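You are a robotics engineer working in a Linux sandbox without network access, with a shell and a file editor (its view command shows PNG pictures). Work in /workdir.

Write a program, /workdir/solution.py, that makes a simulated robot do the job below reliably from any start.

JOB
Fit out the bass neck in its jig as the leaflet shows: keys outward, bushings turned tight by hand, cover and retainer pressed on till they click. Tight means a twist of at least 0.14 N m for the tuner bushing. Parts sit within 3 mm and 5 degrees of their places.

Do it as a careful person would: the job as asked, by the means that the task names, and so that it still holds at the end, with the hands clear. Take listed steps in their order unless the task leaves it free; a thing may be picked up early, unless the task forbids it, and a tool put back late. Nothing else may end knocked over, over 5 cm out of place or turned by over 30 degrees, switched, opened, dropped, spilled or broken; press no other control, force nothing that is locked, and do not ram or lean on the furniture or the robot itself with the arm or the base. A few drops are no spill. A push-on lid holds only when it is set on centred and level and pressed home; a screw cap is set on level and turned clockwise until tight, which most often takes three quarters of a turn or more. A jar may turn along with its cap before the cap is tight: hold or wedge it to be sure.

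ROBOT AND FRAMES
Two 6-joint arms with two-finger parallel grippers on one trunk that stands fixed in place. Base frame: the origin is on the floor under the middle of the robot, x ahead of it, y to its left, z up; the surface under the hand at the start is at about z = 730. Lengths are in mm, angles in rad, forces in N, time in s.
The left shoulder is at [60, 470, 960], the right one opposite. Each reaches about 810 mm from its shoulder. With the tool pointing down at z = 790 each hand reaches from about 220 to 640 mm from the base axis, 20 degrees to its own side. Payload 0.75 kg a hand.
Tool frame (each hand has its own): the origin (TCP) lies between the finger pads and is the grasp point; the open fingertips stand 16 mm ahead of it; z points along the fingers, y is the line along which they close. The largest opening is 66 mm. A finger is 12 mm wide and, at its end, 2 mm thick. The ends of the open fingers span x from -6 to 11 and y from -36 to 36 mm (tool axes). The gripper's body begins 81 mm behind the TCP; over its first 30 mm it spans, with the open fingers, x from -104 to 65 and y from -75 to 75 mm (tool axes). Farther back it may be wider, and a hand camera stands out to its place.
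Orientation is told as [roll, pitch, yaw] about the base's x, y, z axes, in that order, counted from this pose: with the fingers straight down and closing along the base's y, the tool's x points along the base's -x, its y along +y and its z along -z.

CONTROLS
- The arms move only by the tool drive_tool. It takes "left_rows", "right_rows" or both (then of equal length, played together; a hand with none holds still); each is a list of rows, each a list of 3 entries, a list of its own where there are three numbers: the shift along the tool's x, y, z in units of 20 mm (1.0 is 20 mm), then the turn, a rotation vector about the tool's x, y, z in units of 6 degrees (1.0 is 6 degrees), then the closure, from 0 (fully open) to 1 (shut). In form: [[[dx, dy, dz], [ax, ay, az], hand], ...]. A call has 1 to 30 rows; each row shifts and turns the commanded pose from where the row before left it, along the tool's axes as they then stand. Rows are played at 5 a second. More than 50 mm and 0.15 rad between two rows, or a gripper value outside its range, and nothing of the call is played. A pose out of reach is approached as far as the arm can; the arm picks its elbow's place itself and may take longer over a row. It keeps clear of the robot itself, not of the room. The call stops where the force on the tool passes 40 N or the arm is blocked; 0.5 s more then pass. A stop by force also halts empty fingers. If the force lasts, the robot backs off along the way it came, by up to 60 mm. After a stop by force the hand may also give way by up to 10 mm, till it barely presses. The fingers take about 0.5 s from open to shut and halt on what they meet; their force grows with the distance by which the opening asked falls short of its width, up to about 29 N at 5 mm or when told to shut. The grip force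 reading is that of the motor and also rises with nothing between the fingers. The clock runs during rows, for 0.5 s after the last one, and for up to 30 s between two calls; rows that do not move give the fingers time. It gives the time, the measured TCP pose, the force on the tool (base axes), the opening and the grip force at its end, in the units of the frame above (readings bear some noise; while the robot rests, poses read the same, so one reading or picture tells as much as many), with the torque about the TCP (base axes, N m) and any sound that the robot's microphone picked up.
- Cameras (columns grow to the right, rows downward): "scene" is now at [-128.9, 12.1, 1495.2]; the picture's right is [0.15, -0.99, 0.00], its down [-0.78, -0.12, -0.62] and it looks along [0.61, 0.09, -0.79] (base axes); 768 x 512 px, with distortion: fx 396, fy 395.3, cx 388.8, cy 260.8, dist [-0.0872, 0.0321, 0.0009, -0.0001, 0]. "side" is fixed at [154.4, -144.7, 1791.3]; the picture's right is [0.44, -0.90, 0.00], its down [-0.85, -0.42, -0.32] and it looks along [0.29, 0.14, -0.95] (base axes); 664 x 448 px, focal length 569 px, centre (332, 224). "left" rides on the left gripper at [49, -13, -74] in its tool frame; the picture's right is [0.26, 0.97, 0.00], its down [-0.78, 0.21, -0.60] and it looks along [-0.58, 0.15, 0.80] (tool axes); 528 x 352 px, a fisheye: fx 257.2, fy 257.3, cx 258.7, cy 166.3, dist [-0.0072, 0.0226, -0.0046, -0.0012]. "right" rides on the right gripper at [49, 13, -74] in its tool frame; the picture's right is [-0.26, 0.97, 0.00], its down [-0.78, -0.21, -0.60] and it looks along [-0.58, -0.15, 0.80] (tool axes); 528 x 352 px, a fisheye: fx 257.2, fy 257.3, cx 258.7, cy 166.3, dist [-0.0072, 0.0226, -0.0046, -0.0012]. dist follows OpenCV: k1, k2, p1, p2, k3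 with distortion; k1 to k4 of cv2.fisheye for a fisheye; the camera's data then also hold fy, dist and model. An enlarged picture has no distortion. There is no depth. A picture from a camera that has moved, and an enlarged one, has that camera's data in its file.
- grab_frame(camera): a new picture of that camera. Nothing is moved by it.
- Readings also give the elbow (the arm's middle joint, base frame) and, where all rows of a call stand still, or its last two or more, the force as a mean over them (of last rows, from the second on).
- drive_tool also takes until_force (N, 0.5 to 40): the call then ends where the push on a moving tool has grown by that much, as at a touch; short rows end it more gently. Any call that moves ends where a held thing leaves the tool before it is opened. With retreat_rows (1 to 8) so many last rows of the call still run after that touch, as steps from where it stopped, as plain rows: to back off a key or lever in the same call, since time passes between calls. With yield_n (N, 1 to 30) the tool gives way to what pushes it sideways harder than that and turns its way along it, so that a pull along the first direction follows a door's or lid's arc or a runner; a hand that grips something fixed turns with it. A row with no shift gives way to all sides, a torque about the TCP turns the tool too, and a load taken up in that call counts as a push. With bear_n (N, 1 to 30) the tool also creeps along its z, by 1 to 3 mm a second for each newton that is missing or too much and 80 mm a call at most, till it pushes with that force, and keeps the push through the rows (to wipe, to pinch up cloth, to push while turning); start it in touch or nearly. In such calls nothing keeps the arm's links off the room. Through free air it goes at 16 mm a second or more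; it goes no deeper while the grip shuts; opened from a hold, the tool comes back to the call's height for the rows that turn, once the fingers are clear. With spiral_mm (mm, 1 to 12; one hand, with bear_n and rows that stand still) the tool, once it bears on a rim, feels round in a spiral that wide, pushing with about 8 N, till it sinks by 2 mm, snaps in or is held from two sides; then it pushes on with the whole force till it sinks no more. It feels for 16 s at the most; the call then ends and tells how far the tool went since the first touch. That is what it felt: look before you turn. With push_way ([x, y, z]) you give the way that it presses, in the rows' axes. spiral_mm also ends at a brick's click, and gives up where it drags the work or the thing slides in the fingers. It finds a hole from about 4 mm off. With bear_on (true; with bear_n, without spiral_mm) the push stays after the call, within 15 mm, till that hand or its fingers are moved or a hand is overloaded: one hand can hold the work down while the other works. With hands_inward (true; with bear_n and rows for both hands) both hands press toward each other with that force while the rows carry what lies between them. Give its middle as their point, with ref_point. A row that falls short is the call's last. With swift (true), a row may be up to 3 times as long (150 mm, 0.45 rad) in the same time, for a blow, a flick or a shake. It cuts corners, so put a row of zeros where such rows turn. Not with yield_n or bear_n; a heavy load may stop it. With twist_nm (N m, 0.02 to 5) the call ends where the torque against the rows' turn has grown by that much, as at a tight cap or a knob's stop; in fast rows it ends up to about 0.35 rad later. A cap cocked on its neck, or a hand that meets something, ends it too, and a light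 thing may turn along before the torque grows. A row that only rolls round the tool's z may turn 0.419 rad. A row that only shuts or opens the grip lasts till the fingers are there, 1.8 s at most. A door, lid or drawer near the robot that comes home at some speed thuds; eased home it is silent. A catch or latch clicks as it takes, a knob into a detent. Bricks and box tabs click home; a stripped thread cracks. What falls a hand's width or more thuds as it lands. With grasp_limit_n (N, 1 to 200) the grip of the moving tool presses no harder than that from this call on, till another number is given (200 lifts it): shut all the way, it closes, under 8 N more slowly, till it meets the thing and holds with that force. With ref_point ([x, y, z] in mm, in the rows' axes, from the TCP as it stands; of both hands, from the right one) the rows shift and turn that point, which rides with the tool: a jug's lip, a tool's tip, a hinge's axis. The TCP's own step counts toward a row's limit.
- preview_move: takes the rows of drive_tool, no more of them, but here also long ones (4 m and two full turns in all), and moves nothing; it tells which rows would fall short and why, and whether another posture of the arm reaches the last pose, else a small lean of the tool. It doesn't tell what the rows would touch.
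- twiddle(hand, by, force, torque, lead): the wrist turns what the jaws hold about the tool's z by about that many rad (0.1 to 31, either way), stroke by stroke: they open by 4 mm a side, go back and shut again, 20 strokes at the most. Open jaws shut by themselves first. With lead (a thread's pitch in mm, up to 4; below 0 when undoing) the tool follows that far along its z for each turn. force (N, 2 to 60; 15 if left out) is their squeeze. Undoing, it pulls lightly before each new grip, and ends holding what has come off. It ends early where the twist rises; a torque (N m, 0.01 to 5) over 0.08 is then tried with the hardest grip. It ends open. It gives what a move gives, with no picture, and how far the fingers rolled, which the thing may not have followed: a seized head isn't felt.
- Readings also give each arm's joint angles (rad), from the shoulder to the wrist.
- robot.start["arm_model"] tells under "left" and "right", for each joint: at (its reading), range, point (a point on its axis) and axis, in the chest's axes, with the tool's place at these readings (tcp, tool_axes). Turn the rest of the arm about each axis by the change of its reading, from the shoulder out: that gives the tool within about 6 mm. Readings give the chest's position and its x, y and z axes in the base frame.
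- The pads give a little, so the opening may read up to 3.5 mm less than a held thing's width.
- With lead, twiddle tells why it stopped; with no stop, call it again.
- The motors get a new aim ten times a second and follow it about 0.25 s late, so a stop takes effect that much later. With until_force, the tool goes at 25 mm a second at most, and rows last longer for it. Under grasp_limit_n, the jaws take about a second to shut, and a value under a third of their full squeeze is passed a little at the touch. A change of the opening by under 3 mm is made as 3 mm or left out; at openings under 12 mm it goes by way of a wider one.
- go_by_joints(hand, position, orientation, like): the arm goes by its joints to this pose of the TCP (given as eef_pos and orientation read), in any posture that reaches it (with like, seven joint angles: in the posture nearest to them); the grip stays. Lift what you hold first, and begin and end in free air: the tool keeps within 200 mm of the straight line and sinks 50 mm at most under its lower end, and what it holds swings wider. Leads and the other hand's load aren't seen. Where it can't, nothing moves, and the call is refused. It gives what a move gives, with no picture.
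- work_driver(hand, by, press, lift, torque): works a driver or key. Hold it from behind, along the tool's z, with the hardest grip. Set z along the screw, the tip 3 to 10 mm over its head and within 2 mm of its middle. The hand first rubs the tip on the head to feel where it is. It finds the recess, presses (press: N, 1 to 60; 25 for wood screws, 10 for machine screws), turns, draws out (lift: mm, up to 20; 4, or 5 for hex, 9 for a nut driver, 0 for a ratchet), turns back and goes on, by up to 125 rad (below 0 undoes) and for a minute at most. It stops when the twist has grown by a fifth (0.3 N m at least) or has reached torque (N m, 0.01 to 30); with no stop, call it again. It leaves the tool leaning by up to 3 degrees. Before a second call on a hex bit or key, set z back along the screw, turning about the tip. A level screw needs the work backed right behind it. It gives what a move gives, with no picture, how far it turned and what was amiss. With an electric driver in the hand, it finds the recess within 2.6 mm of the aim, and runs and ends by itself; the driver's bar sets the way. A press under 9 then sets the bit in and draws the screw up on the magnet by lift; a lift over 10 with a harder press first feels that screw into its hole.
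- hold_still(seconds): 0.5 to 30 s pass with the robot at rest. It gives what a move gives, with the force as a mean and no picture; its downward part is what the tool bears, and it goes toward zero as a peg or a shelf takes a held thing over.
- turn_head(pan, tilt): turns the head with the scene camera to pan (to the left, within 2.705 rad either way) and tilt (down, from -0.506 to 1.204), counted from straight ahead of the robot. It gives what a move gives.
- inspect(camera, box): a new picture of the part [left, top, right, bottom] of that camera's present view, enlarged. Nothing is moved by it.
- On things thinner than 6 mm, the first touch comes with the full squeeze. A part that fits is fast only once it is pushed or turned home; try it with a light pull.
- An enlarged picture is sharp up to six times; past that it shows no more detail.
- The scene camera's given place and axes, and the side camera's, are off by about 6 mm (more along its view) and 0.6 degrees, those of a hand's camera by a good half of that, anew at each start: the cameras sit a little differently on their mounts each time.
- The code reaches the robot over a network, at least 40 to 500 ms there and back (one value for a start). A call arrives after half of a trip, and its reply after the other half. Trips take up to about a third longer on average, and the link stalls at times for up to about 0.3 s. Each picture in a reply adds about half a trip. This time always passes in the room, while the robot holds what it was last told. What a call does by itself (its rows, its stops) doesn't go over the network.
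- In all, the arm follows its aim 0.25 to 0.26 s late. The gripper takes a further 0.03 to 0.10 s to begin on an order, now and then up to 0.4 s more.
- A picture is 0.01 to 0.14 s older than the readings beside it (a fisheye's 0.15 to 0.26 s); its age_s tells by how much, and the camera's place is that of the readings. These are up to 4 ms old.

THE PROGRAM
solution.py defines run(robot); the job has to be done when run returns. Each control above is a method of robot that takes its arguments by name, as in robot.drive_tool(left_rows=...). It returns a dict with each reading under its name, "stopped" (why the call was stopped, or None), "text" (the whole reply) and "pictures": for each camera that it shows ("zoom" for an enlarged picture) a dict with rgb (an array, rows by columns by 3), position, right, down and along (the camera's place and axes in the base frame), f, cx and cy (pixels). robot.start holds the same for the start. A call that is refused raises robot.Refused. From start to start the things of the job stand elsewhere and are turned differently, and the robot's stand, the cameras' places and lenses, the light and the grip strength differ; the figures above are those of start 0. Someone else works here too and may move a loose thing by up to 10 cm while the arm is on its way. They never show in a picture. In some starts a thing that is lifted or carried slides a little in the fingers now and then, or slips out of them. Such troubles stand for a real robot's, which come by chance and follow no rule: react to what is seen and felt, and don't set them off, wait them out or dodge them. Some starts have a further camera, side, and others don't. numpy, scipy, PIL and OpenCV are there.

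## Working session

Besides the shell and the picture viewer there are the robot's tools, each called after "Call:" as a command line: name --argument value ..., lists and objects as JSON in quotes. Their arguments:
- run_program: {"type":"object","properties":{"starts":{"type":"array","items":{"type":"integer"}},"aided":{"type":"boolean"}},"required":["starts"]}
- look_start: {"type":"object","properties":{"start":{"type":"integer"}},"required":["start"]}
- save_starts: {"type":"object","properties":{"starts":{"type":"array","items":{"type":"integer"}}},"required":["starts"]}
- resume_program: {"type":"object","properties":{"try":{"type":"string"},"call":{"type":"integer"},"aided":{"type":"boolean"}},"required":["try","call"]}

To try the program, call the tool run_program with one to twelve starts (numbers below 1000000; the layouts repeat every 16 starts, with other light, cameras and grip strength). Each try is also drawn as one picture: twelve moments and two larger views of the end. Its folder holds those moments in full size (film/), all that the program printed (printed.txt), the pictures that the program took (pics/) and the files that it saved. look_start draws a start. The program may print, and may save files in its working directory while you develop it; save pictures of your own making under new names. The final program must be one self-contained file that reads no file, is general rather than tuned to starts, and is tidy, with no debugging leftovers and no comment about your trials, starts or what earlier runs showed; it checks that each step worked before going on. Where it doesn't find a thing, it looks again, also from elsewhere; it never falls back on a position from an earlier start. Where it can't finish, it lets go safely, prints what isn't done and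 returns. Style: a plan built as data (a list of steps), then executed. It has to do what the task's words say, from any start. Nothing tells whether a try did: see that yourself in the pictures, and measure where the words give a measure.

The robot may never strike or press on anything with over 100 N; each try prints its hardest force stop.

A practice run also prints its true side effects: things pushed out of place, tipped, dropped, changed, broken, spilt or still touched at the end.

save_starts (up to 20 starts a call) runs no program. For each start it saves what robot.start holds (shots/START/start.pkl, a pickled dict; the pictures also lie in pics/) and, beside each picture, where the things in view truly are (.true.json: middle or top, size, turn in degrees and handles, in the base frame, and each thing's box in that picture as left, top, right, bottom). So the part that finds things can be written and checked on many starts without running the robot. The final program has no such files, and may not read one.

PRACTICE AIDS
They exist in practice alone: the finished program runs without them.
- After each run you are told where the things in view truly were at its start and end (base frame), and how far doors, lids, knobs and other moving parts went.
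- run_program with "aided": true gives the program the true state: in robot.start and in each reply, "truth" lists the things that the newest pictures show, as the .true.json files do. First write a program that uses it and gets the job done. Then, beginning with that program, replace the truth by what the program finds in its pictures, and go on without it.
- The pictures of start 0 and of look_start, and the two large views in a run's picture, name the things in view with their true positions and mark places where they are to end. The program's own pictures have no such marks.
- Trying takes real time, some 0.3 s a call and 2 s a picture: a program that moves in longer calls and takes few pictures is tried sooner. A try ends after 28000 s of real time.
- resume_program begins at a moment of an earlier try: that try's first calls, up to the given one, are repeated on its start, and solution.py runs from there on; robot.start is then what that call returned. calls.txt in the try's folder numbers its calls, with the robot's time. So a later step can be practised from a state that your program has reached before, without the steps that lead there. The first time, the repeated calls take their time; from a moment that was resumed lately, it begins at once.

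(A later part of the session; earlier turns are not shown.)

```bash
cd /workdir; cat src/h_cell.py
```

```text
# ------------------------------------------------------------ the workplace

PARKING = {"left": tool_at((300, 600, 950), 0.3), "right": tool_at((300, -640, 950), -0.3)}
LANDMARKS = {"left": np.array([JIG_X - 60, 270, 20]), "right": np.array([JIG_X, -270, 16])}
ASTRAY = spread(2.2, 1.5, 0.2, 0.4)
STANCES = ((130, 0, 0), (100, 30, 10), (80, -60, 0), (70, -30, 40), (70, 60, 35), (70, 90, -10), (80, -90, 20))


def fingers_at(width):
    """Each finger's shape with its pose in the tool's frame."""
    return [(SHAPES["finger"], at(0, width / 2, 0)), (SHAPES["thumb"], at(0, -width / 2, 0))]


def hand_at(width):
    return fingers_at(width) + [(SHAPES["palm"], np.eye(4))]


def room_between(one, T, two, U, cap):
    """About how far apart two shapes are at these poses, if less than cap."""
    if length(apply(T, one.middle) - apply(U, two.middle)) > one.radius + two.radius + cap:
        return cap
    relative = inv(U) @ T
    cap = two.clearance(apply(relative, one.corners), cap).min()
    return one.clearance(apply(inv(relative), two.corners), cap).min()


class Thing:
    """Something whose pose the belief holds: in the kit's frame, or in that of the hand that has it."""

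    def __init__(self, kind, belief, T, cov):
        self.kind, self.shape, self.belief = kind, SHAPES[kind], belief
        self.fitted = self.sure = False
        self.put(T, cov)

    def put(self, T, cov, holder=None):
        self.holder = holder
        self.belief.set(self, T, cov)

    @property
    def T(self):
        return self.holder.tool @ self.belief[self] if self.holder else self.belief[self]

    @property
    def centre(self):
        return apply(self.T, self.shape.middle)


class Cell:
    """The robot with what it knows of the kit."""

    def __init__(self, robot):
        self.robot, self.belief = robot, Belief()
        self.arms = {hand: Arm(robot, hand, self.belief) for hand in SIDE}
        self.kit = Thing("kit", self.belief, np.eye(4), spread(0.03, 0.03, 0.01, 0.01))
        self.things, self.kit_place = [self.kit], None

    @property
    def clicks(self):
        """How many parts have been heard to click in, and not to pop out again."""
        return sum(arm.clicks for arm in self.arms.values())

    def parts(self, kind, fitted=False):
        return [thing for thing in self.things if thing.kind == kind and thing.fitted == fitted]

    def room(self, tool, width, own=None, carried=False, cap=25.0):
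        """How near a hand comes to anything but its own part, which it may be carrying."""
        movers = hand_at(width) + ([(own.shape, self.belief[own])] if carried else [])
        for thing in self.things:
            if thing is not own:
                T = thing.T
                for shape, place in movers:
                    cap = room_between(shape, tool @ place, thing.shape, T, cap)
        return cap

    def roomy(self, places, part):
        """The poses of those level places that have room for a part."""
        probes = np.vstack([ring(circle(r, n=16), h) for r in (1.0, 12.0, 24.0) for h in (8.0, 25.0)])
        return [at(*place) for place in places
                if all(thing.shape.clearance(apply(inv(thing.T), probes + place), 8.0).min() > 6
                       for thing in self.things if thing is not part)]

    def travel(self, arm, T, step=45.0):
        """Take a hand to T by the lowest way that is clear, after the other has made room."""
        for other in self.arms.values():
            if other is not arm and not other.parked:
                self.park(other)
        self.cross(arm, T, step)
        arm.parked = False

    def park(self, arm):
        if self.kit_place is not None:
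            self.cross(arm, arm.base @ PARKING[arm.hand])
        arm.jump(arm.base @ PARKING[arm.hand])
        arm.parked = True

    def park_both(self):
        for arm in self.arms.values():
            if not arm.parked:
                self.park(arm)

    def allow_drift(self, size):
        """The mat and what is fitted may have crept by about so many millimetres."""
        for arm in self.arms.values():
            self.belief.fade((arm.hand, "base"), 1.0, about(np.zeros(3), arm.base, np.array([1, 1, 0.1, 0, 0, 0.1]) * size))
        for thing in self.things:
            if thing.fitted:
                self.belief.fade(thing, 1.0, spread(0.15, 0.1, 0.02, 0.03))

    def cross(self, arm, T, step=45.0):
        def room(tool):
            return self.room(tool, arm.width, arm.held, bool(arm.held))

        ends = [arm.tool, T]
        least = [room(end) - 1.0 for end in ends]
        rises = [next((h for h in range(0, 60, 8) if room(shifted(end, h * Z)) > 14), 60) for end in ends]
        near = length(gap(*ends) * (1, 1, 0, 100, 100, 100)) < 8
        best = (-np.inf, None)
        for level in (-50, 70, 100, 140, 200, 280, 360):
            tops = [arm.raised(end, max(rise * (not near), level - end[2, 3])) for end, rise in zip(ends, rises)]
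            corners = [arm.q, *tops, arm.joints(T)]
            spare = np.inf
            for tool in map(arm.place_of, arm.paced(corners, 20.0)):
                need = min([20.0] + [start + 0.15 * length(tool[:3, 3] - end[:3, 3]) for start, end in zip(least, ends)])
                spare = min(spare, room(tool) - need, elbow_room(arm.hand, inv(arm.base) @ tool) - 12)
            best = max(best, (spare, corners), key=lambda way: way[0])
            if spare >= 0:
                break
        arm.follow(arm.paced(best[1], step))
        if not arm.synced:
            arm.jump(T)

    def easiest(self, arms, poses_for, fits):
        """The arm and pose that cost least, of those that pass a test; poses_for gives an arm's poses and costs."""
        options = []
        for arm in arms:
            poses, costs = poses_for(arm)
            options += [(cost, arm, T) for T, cost in zip(poses, costs + arm.strain(poses) + arm.parked) if cost < np.inf]
        for _, arm, T in sorted(options, key=lambda option: option[0]):
            if fits(T):
                return arm, T
        raise Trouble("a place is out of reach")

    def vantage(self, target, distance=60.0, swing=0.0, tilt=-10.0, arms=None, lowest=0.0):
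        """An arm and a clear pose from which its camera looks at a point, if possible swung and tilted so."""
        def poses_for(arm):
            grid = np.array(list(itertools.product(range(-90, 91, 15), range(-30, 56, 5), (0, 30, 70))))
            poses = [tool_at(target, arm.heading(target) + a * DEG, b * DEG) @ at(20 + 0.4 * (distance + c), 0, -distance - c)
                     for a, b, c in grid]
            return np.array(poses), (((grid - (swing, tilt, 0)) / (30, 15, 25)) ** 2).sum(1)

        return self.easiest(arms or self.arms.values(), poses_for,
                            lambda T: self.room(shifted(T, -lowest * Z), OPENING) > 18)

    def hand_view(self, arm, target, size):
        """A picture from a hand's camera: so many pixels round a target, enlarged, or with no size, all."""
        if size is None:
            reply = self.robot.grab_frame(camera=arm.hand)
        else:
            whole = View(self.robot.start["pictures"][arm.hand])
            whole.T = arm.tool @ self.belief[arm.hand, "mount"]
            middle = np.clip(whole.project(target), size / 2, whole.size - size / 2)
            box = np.r_[middle - size / 2, middle + size / 2].round().astype(int)
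            reply = self.robot.inspect(camera=arm.hand, box=box.tolist())
        return self.placed(View(next(iter(reply["pictures"].values()))), arm)

    def placed(self, view, arm):
        nominal = chain(arm.hand, arm.q)[0] @ mount(arm.hand)
        view.arm, view.turn = arm, pose(nominal[:3, :3].T @ view.T[:3, :3])
        self.aim_view(view)
        return view

    def aim_view(self, view):
        """Give a hand's picture its best known pose and blank out the fingers."""
        arm = view.arm
        view.T = arm.tool @ self.belief[arm.hand, "mount"] @ view.turn
        view.blind[:] = 0
        for shape, place in fingers_at(arm.width):
            for _, _, corners in shape.solids:
                view.blank(apply(arm.tool @ place, corners))

    def seen_slopes(self, view, thing):
        """How the place at which a view shows a thing depends on the entries of the belief."""
        arm, point = view.arm, thing.T[:3, 3]
        slopes = {thing: both(thing.holder.tool[:3, :3]) if thing.holder else np.eye(6),
                  (arm.hand, "mount"): -carry(view.eye, point) @ both(arm.tool[:3, :3])}
        for mover, sign in ((arm, -1), (thing.holder, 1)):
            for key, slope in (mover.slopes(point) if mover else {}).items():
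                slopes[key] = slopes.get(key, 0) + sign * slope
        return slopes

    def measure(self, view, thing, least=0.4, slide=None, shape=None, slider=None):
        """Look for a thing where it is expected, and learn from it. If it fits badly there, look as far off
        as it, or another entry of the belief, may have slid."""
        slopes, prior, slider = self.seen_slopes(view, thing), thing.T, slider or thing
        cov = self.belief.doubt(slopes) + spread(0.03, 0.03, 0.01, 0.01)
        others = [(other.shape, other.T) for other in self.things if other is not thing]
        fit = match(view, shape or thing.shape, prior, cov, others)
        if slide is not None and fit.score < 0.85 and (slider is thing or fit.span > 350):
            wider = cov + slopes[slider] @ slide @ slopes[slider].T
            other = match(view, thing.shape, prior, wider, others)
            if other.score > (max(least, fit.score + 0.07) if slider is thing else max(0.72, fit.score + 0.12)):
                fit, cov = other, wider
                self.belief.fade(slider, 1.0, slide)
        fit.found = fit.score > least and fit.span > 120
        if fit.found:
            ray, error = np.r_[fit.T[:3, 3] - view.eye, 0, 0, 0], 0.15 / thing.shape.radius
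            trust = np.linalg.inv(np.eye(6) + fit.information @ (np.outer(ray, ray) + np.diag([0, 0, 0, 9, 9, 1])) * error ** 2)
            drive = (fit.information + np.linalg.inv(3 * cov)) @ gap(prior, fit.T)
            self.belief.learn(slopes, trust @ fit.information, trust @ drive)
            self.aim_view(view)
        return fit

    def bearings(self, arm, target, size=220, but=None):
        """Take a picture toward a point and learn from the fixed things in it where the hand is."""
        view = self.hand_view(arm, target, size)
        doubt = ASTRAY
        for thing in self.things:
            near = thing.kind == "tuner" and thing.fitted and length((thing.T[:3, 3] - target)[:2]) < 20
            if (near or thing.kind in ("kit", "neck")) and thing is not but:
                fit = self.measure(view, thing, 0.55, None if near else doubt, slider=(arm.hand, "local"))
                doubt = None if fit.score > 0.75 and fit.span > 350 else doubt
        return view

    def look(self, arm, target, part, slide=None, size=220):
        """Whether a picture toward a point shows the part."""
        view = self.bearings(arm, target, size, part)
        return self.measure(view, part, 0.55 if part.kind == "neck" else 0.4, slide).found

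    def face(self, target, *stance, arms=None):
        """Take a hand to a vantage on a point."""
        arm, T = self.vantage(target, *stance, arms=arms)
        arm.closure = 0.0
        self.travel(arm, T)
        return arm

    def visit(self, target, *stance, arms=None, size=220):
        return self.bearings(self.face(target, *stance, arms=arms), target, size)

    def measure_fingers(self, arm):
        """Learn from the open fingers how the camera sits on the hand."""
        shape = joined(fingers_at(arm.width))
        view = self.hand_view(arm, apply(arm.tool, (2, 0, 0)), 264)
        view.T, view.blind[:] = self.belief[arm.hand, "mount"] @ view.turn, 0
        slopes = {(arm.hand, "mount"): -carry(view.eye, np.zeros(3))}
        cov = self.belief.doubt(slopes)
        fit = max((refine(view, shape, at(*shift), np.eye(4), cov, blurs=(8.0, 4.0, 2.0, 1.0))
                   for shift in itertools.product((-3.5, 0, 3.5), repeat=3)), key=lambda fit: fit.score)
        self.belief.learn(slopes, fit.information, (fit.information + np.linalg.inv(cov)) @ gap(np.eye(4), fit.T))

    def orient(self, arm):
        """Learn an arm's errors by looking at the jig and the neck from many sides."""
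        scene = joined([(thing.shape, thing.T) for thing in self.things if thing.kind in ("kit", "neck")])
        target, found = LANDMARKS[arm.hand], []
        arm.start_over(inv(self.kit_place))
        arm.grip(OPENING)
        self.measure_fingers(arm)
        for stance in STANCES:
            self.face(target, *stance, arms=[arm])
            view = self.hand_view(arm, target, None if sum(found) < 2 else 340)
            found.append(self.measure(view, self.kit, 0.55, shape=scene).found)
            if found.count(False) > 2:
                raise Trouble(f"the {arm.hand} hand's camera does not make out the jig")
        arm.oriented = True
```

```bash
cd /workdir; cat src/i_plan.py src/k_hands.py
```

```text
# ------------------------------------------------------------------ regrasping

TIP = np.array([3.7, 0.0, 16.0])
TURNS = np.arange(24) * 15 * DEG


def across(turns):
    return [np.array([np.cos(a), np.sin(a), 0.0]) for a in turns]


class Pinch:
    """Two faces to hold a part by: their middle, the line across them, and how far the tips pass."""

    def __init__(self, point, axis, width, depth, cost=0.0, corner=False):
        self.point, self.axis, self.width = np.array(point, float), axis, width
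        self.depth, self.cost, self.corner = depth, cost, corner

    def turned(self, S):
        return Pinch(apply(S, self.point), apply(S, self.axis), self.width, self.depth, self.cost, self.corner)

    def tools(self):
        """The tool poses, in the part's frame, that make this pinch."""
        first = unit(np.cross(self.axis, np.cross(self.axis, Z if abs(self.axis[2]) < 0.9 else X)))
        for angle in np.arange(72) * 5 * DEG:
            z = rot(angle * self.axis) @ first
            R = np.c_[np.cross(self.axis, z), self.axis, z]
            if self.corner:
                down = R.T @ Z * np.sign(z[2])
                contact = TIP + 4.6 * X * np.clip(down[0] / 0.2, -1, 1) - self.depth * down
            else:
                contact = TIP - self.depth * Z
            yield pose(R, self.point - R @ contact)


def resting(shape, up):
    """The pose of a shape that rests on the plane z = 0 with this direction of its own upward."""
    up = unit(np.array(up, float))
    R = rot(unit(np.cross(up, Z) + 1e-9 * X) * angle_between(up, Z))
    return pose(R, -(R @ shape.middle) * (1, 1, 0) - Z * (shape.corners @ up).min())


class Kind:
    """How parts of one kind lie and can be held. Stands are the upward directions with which they can be
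    set down, lies those in which they may be found. They look the same after 1/folds of a turn,
    and may be let fall by drop."""

    def __init__(self, name, count, stands, lies, pinches, folds=1, drop=0.0):
        self.shape, self.count, self.lies = SHAPES[name], count, lies
        self.pinches, self.folds, self.drop = pinches, folds, drop
        self.rests = [at(0, 0, 0, turn) @ resting(self.shape, up) for up in stands
                      for turn in (TURNS[:len(TURNS) // folds] if abs(up[2]) == 1 else TURNS)]

    def grips(self):
        """All tool poses round the part at which only the pads touch it, with their pinches."""
        grips = [(G, pinch) for pinch in self.pinches for G in pinch.tools()
                 if all(room_between(shape, G @ place, self.shape, np.eye(4), 1.0) > 0
                        for shape, place in hand_at(pinch.width + 1.5 + 30 * abs(pinch.axis[2])))]
        turns = [at(0, 0, 0, 2 * np.pi * k / self.folds) for k in range(self.folds)]
        return (np.array([S @ G for S in turns for G, _ in grips]),
                [pinch.turned(S) for S in turns for _, pinch in grips])


KINDS = {
    "neck": Kind("neck", 1, [], [Z], [Pinch((0, NECK_BALANCE, 17), side * ry(roll * DEG) @ X, 50.8, 8, abs(roll) / 5)
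                                      for side in (1, -1) for roll in (0, 4, 8, -4, -8)]),
    "tuner": Kind("tuner", 5, [Z], [Z, (0.11, 0.92, -0.37), (-0.21, -0.95, -0.22), (-0.2, -0.98, 0), (0.14, 0.99, 0),
                                    (0.99, 0, -0.11), (-0.61, 0, -0.79)],
                  [Pinch((0, 0, 33), axis, 9.2, 8) for axis in across(TURNS)]),
    "washer": Kind("washer", 5, [Z], [Z],
                   [Pinch((0, 0, 1), Y, 21.5, 3.5, 0, True), Pinch((0, 0, 1), Y, 21.5, 0.8, 0.5, True)], 24, 3.5),
    "bushing": Kind("bushing", 5, [Z, Y], [Z, -Z, Y, (0, 0.95, 0.32)],
                    [Pinch((0, 0, 13.6), Y, 18.9, 2.0, 0, True), Pinch((0, 0, 13.6), X, 21.5, 3.5, 1.0),
                     Pinch((0, 0, 4.5), X, 11.8, 3.0, 0.5)], 6),
    "nut": Kind("nut", 1, [Z, Y, -Y], [Z, -Z, Y, -Y],
                [Pinch((0, 0, 7), Y, 5, 1.5, 0, True), Pinch((0, 0, 5.5), X, 45.3, 2, 0.3, True)], 2, 1.0),
    "cover": Kind("cover", 1, [Z, X, -X], [Z, -Z, (0.83, 0.13, 0.54), (-0.83, 0.13, 0.54), (0.65, 0, 0.76), (-0.65, 0, 0.76),
                                           (0.99, 0.16, 0), (-0.99, 0.16, 0)],
                  [Pinch((0, 0, 8.4), side * axis, width, depth, cost, True) for side in (1, -1)
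                   for axis, width, depth, cost in ((Y, 30.8, 2.2, 0), (Y, 30.8, 1.2, 0.7), (X, 18.3, 2.2, 1.5))], 1, 2.5),
    "retainer": Kind("retainer", 1, [Z, X], [Z, -Z, X, (0.88, 0, 0.47)], [Pinch((0, 0, 14.3), Y, 16, 3.0, 0, True)], 24, 1.0),
}
PALM_CORNERS = np.vstack([np.c_[corners, np.ones(8)] for _, _, corners in SHAPES["palm"].solids])


def tip_corners(width):
    return np.array([[x, y, TIP[2]] for x in (-1.5, 8.9) for y in (-width / 2, width / 2)])


class Carry:
    """One hand takes a part by a grip and sets it down at a pose."""

    def __init__(self, arm, grip, pinch, goal, final):
        self.arm, self.grip, self.pinch, self.goal, self.final = arm, grip, pinch, goal, final


class Planner:
    """Finds the cheapest chain of carries that brings a part to one of its goals."""

    def __init__(self, cell, part):
        self.cell, self.part, self.kind = cell, part, KINDS[part.kind]
        self.grips, self.pinches = self.kind.grips
        self.arms = list(cell.arms.values())
        self.extra = np.array([pinch.cost for pinch in self.pinches])
        self.tips = np.array([apply(G, tip_corners(pinch.width)) for G, pinch in zip(self.grips, self.pinches)])

    def heights(self, points, floor):
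        """How far points are above a level floor, or with none given, from whatever stands there."""
        if floor is not None:
            return points[..., 2] - floor
        flat = points.reshape(-1, 3)
        return np.min([thing.shape.clearance(apply(inv(thing.T), flat), 0.0) for thing in self.cell.things
                       if thing is not self.part and length(thing.centre - flat[0]) < thing.shape.radius + 70],
                      0).reshape(points.shape[:2])

    def costs(self, T, floor=None):
        """For each hand and grip, how awkward it is to take the part at T, and to leave it there."""
        slant = np.arccos(np.clip(-self.grips[:, :3, 2] @ T[2, :3], -1, 1))
        low = (T[2] @ self.grips @ PALM_CORNERS.T).min(1)
        upright = np.flatnonzero((slant < 62 * DEG) & (low > TABLE_Z))
        costs = np.full((2, 2, len(self.grips)), np.inf, np.float32)
        if len(upright):
            tools, tips = T @ self.grips[upright], apply(T, self.tips[upright])
            plain = [1 + (slant[upright] / (40 * DEG)) ** 2 + arm.strain(tools) + self.extra[upright] for arm in self.arms]
            for table, rise in zip(costs, (0.0, self.kind.drop)):
                table[:, upright] = np.where(self.heights(tips + rise * Z, floor).min(1) > -0.3, plain, np.inf)
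        return costs.reshape(2, -1)

    def crowding(self, T, index, drop):
        """The cost of what stands near a grip on the part at T."""
        index %= len(self.grips)
        tool, width = T @ self.grips[index], self.pinches[index].width
        if min(self.cell.room(shifted(tool, drop * Z), opening, self.part, cap=1.0) for opening in (width, width + 6)) < -0.4:
            return np.inf
        room = self.cell.room(shifted(tool, 8 * Z), width + 10, self.part, cap=7.0)
        return np.inf if room < 1 else (1 - room / 7) ** 2 * 2

    def spots(self):
        """Level places where the part may be set down on its way."""
        places = [(x, y, z) for x, z in ((JIG_X, POCKET_Z), (66, 0), (0, 0)) for y in range(-300, 101, 40) if z == 0 or y > -140]
        return self.cell.roomy(places, self.part)

    def plan(self, goals):
        """The first carry of the best chain."""
        part, count = self.part, len(self.grips)
        places = [part.T, *goals]
        table = [self.costs(T) for T in places]
        chain = self.search(places, np.array(table), len(goals), 1)
        if chain is None:
            for spot, rest in itertools.product(self.spots(), self.kind.rests):
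                places.append(spot @ rest)
                table.append(self.costs(places[-1], spot[2, 3]))
            chain = self.search(places, np.array(table), len(goals), 5)
        if chain is None:
            raise Trouble(f"no way is seen to carry the {part.kind}")
        (_, taken), (place, left) = chain[:2]
        grip = self.grips[taken % count]
        return Carry(self.arms[taken // count], grip, self.pinches[taken % count],
                     places[place] @ self.grips[left % count] @ inv(grip), place <= len(goals))

    def search(self, places, table, goals, most):
        """The (place, grip) pairs of the cheapest chain of carries; what stands around is checked as needed."""
        take, leave = table.transpose(1, 0, 2)
        alike, checked = np.arange(take.shape[1]).reshape(2, self.kind.folds, -1), set()
        for _ in range(400):
            to_go = [np.where((np.arange(len(places)) - 1) % len(places) < goals, 0, np.inf)]
            held = []
            while not (held and np.isfinite(to_go[-1][0])):
                ends = np.flatnonzero(np.isfinite(to_go[-1]))
                if len(held) == most or not len(ends):
                    return None
                best = (leave[ends] + to_go[-1][ends, None]).min(0)[alike].min(1, keepdims=True)
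                held.append(np.broadcast_to(best, alike.shape).ravel())
                useful = np.flatnonzero(np.isfinite(held[-1]))
                to_go.append((take[:, useful] + held[-1][useful]).min(1, initial=np.inf))
            chain, place = [], 0
            for holding, rest in zip(held[::-1], to_go[-2::-1]):
                grip = np.argmin(take[place] + holding)
                hand, _, k = np.unravel_index(grip, alike.shape)
                same = alike[hand, :, k]
                end, fold = divmod(np.argmin(leave[:, same] + rest[:, None]), len(same))
                chain += [(place, grip), (end, same[fold])]
                place = end
            fresh = {(k % 2, *pair) for k, pair in enumerate(chain)} - checked
            if not fresh:
                return chain
            for leaving, place, grip in fresh:
                (take, leave)[leaving][place, grip] += self.crowding(places[place], grip, self.kind.drop * leaving)
            checked |= fresh
        return None
# ------------------------------------------------------------------- handling

ON_THE_FLAT = spread(5, 0.1, 0.2, 10)
NECK_WEIGHT = 7.0


def pushing(force):
    return np.array([0, 0, -force, 0, 0, 0.0])


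def backed(tool, height):
    """A tool's pose raised in the way that keeps a part midway between its fingers."""
    return shifted(tool, height * unit(Z - tool[:3, 1] * tool[2, 1]))


class Hands(Scout):
    """Picking up, setting down and seating."""

    def opening_for(self, part, job):
        tool = backed(part.T @ job.grip, 4)
        widths = np.minimum(OPENING, job.pinch.width + np.array([20.0, 15.0, 10.0, 7.0]))
        return max(widths, key=lambda w: min(self.room(tool, w, part), (w - job.pinch.width) / 2, 3.5))

    def pick(self, part, job):
        """Take a part by a grip and lift it; False if it lies otherwise than planned for."""
        arm, expected = job.arm, part.T
        opening = self.opening_for(part, job)
        arm.closure = 1 - opening / OPENING
        over = apply(part.T, part.shape.corners)[:, 2].max() - apply(part.T @ job.grip, tip_corners(0))[:, 2].min() + 3
        self.travel(arm, backed(part.T @ job.grip, max(over + 4, 24)))
        for attempt in range(4):
            if not self.look(arm, apply(part.T, job.pinch.point), part, ON_THE_FLAT):
                raise Trouble(f"a {part.kind} is not where it was seen", part)
            moved = gap(expected, part.T)
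            if length(moved[:3]) > 6 or length(moved[3:]) > 10 * DEG:
                return False
            arm.settle(backed(part.T @ job.grip, 10 if opening > job.pinch.width + 18 else max(over, 8)), 1.0, 3)
            if attempt == 0:
                self.look(arm, apply(part.T, job.pinch.point), part, ON_THE_FLAT)
            tool = part.T @ job.grip
            lands = self.room(shifted(tool, -1.5 * Z), job.pinch.width + 2, part, cap=1.0) < 0
            arm.follow(arm.line(shifted(tool, -Z), 5), pushing(4 * lands))
            if lands and arm.tool[2, 3] > tool[2, 3] + 0.9:
                arm.follow([arm.joints(shifted(tool, -Z))] * 2, pushing(6.5))
            miss = gap(tool, arm.tool)
            if length(miss[:2]) < 2.0 and abs(miss[2]) < (1.5 if lands else 2.0):
                break
            arm.move(backed(arm.tool, 14), 7)
        else:
            raise Trouble(f"the fingers do not get round the {part.kind}")
        arm.grip(0)
        if abs(arm.width + 1.0 - job.pinch.width) > 2.5:
            raise Trouble(f"the fingers did not close on the {part.kind}", part)
        inside = inv(arm.tool) @ part.T
        inside[1, 3] -= apply(inside, job.pinch.point)[1]
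        part.put(inside, about(apply(inside, job.pinch.point), inside, (1, 0.3, 0.7, 0.8, 4, 3)), arm)
        arm.held, arm.job, arm.taken_at = part, job, arm.tool
        arm.load = -pushing(NECK_WEIGHT * (part.kind == "neck"))
        arm.move(shifted(arm.tool, 22 * Z), 6)
        self.check_hold(arm)
        return True

    def check_hold(self, arm, target=None, watcher=None, size=220):
        """See how the part sits in the fingers now."""
        part, inside = arm.held, self.belief[arm.held]
        pivot = apply(inside, arm.job.pinch.point)
        self.belief.fade(part, 1.0, about(pivot, inside, (0.15, 0.03, 0.1, 0.05, 0.5, 0.3)))
        slide = about(pivot, inside, (2.5, 0.3, 2, 1, 10, 6) if part.kind != "neck" else (3, 0.3, 2, 1.5, 3, 1))
        if not self.look(watcher or arm, apply(arm.tool, pivot) if target is None else target, part, slide, size):
            raise Trouble(f"the {part.kind} is not in the fingers as it should be", part)

    def see(self, arm, part, slide=None):
        """Make out a part that has been let go: from where the hand is, or else from other sides."""
        if not self.look(arm, part.centre, part, slide):
            for swing, tilt in ((0, -10), (70, 10), (-70, 10)):
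                if self.measure(self.visit(part.centre, 60, swing, tilt), part, 0.4, slide).found:
                    return
            raise Trouble(f"the {part.kind} is not seen where it was put", part)

    def holding_at(self, arm, T, rise=0.0):
        """The tool's pose that has the held part at T, or so much above it."""
        return shifted(T, rise * Z) @ inv(self.belief[arm.held])

    def release(self, arm, T, cov):
        """Open the fingers and lift them off the part, which is then expected at T."""
        part = arm.held
        arm.load = np.zeros(6)
        arm.grip(arm.width + 9)
        part.put(T, cov)
        arm.held = None
        arm.move(shifted(arm.tool, 28 * Z), 9)

    def free_rise(self, arm, T):
        """How near to T the fingertips let the held part come down."""
        return next((h for h in np.arange(0, 6, 0.5)
                     if self.room(self.holding_at(arm, T, h), arm.width, arm.held, cap=1.0) > 0), 6.0)

    def set_down(self, arm, T):
        """Stand the held part on a level place, and see how it comes to rest."""
        part = arm.held
        self.travel(arm, self.holding_at(arm, T, 14))
        self.check_hold(arm)
        foot = apply(part.T, part.shape.corners)[:, 2].min() - apply(T, part.shape.corners)[:, 2].min()
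        T = shifted(T, (part.T[2, 3] - T[2, 3] - foot) * Z)
        arm.move(self.holding_at(arm, T, self.free_rise(arm, T) - 0.7), 4)
        self.release(arm, shifted(T, (part.T[:3, 3] - T[:3, 3]) * (1, 1, 0)), spread(1.2, 0.1, 0.2, 3))
        if T[2, 2] < 0.9 or not self.look(arm, part.centre, part, ON_THE_FLAT):
            self.refind(part)

    def bring(self, kind, goals):
        """Get a part into a hand that can take it to one of the goals, regrasping on the way."""
        for _ in range(10):
            part = self.find(kind)
            job = Planner(self, part).plan(goals)
            if self.pick(part, job):
                if job.final:
                    return job.arm, part, job.goal
                self.set_down(job.arm, job.goal)
        raise Trouble(f"the {kind} could not be brought to its place")

    def let_go(self, arm):
        """Put back what a hand still holds, open it and lift it clear."""
        part, arm.trim = arm.held, np.zeros(6)
        if part and arm.width > arm.job.pinch.width - 4:
            with contextlib.suppress(Trouble):
                self.travel(arm, shifted(arm.taken_at, 20 * Z), 25)
                arm.move(shifted(arm.taken_at, 0.5 * Z), 4)
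        if part:
            part.put(part.T, spread(3, 1, 3, 3))
        arm.held, arm.load = None, np.zeros(6)
        arm.grip(max(arm.width, min(arm.width + 12, 40 + 26 * (part is self.neck))))
        arm.follow(arm.paced([arm.q, arm.raised(arm.tool, 40)], 10))

    def press(self, part, clicks):
        """Press on a part's top with shut fingers, harder and harder, till there have been so many clicks."""
        def poses_for(arm):
            grid = np.array(list(itertools.product(range(-90, 91, 30), range(0, 46, 5))))
            poses = [tool_at(top, arm.heading(top) + a * DEG, b * DEG) @ at(-TIP[0] - 4.6 * (b > 0), 0, -TIP[2]) for a, b in grid]
            return np.array(poses), ((grid / (90, 15)) ** 2).sum(1)

        top = apply(part.T, part.shape.corners[:, 2].max() * Z)
        arm, T = self.easiest(self.arms.values(), poses_for, lambda T: self.room(T, 0, part) > 1.5)
        arm.closure = 1.0
        self.travel(arm, shifted(T, 20 * Z))
        self.bearings(arm, top)
        arm.settle(shifted(T, 5 * Z), 0.8, 4)
        arm.move(T, 3)
        for force in (6, 11, 16, 20, 24, 27, 30, 32):
            arm.follow([arm.joints(shifted(T, -Z))] * 2, pushing(force))
            if self.clicks >= clicks or length(arm.force) > 32:
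                break
        arm.follow([arm.joints(T)] * 2)
        arm.move(shifted(T, 25 * Z), 8)
        return arm

    def seat(self, arm, goal, rim, sink, force=4.0, tip=(0, 0, 0)):
        """Put the held part's tip into its hole. It meets the rim so high above the goal, and must sink so far."""
        part = arm.held

        def height():
            return apply(part.T, tip)[2] - apply(goal, tip)[2]

        self.travel(arm, self.holding_at(arm, goal, rim + 12))
        for attempt in range(4):
            self.check_hold(arm, apply(goal, tip) + rim * Z)
            arm.settle(self.holding_at(arm, goal, rim + 3.5), 0.8, 3, apply(self.belief[part], tip))
            self.check_hold(arm, apply(goal, tip) + rim * Z)
            arm.move(self.holding_at(arm, goal, rim - 1), 3)
            bias = np.zeros(3)
            for round_ in range(6):
                if height() < rim - sink:
                    return
                search = (arm.stir, arm.wiggle)[round_ % 2]
                search(shifted(self.holding_at(arm, goal, rim - sink - 0.3), -bias), 1.6 + 0.25 * round_, pushing(force))
                bias[:2] = np.clip(bias + 0.6 * (apply(part.T, tip) - apply(goal, tip)), -2, 2)[:2]
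            if height() < rim - sink:
                return
            arm.move(shifted(arm.tool, 12 * Z), 4)
        raise Trouble(f"the {part.kind} does not go in")
```

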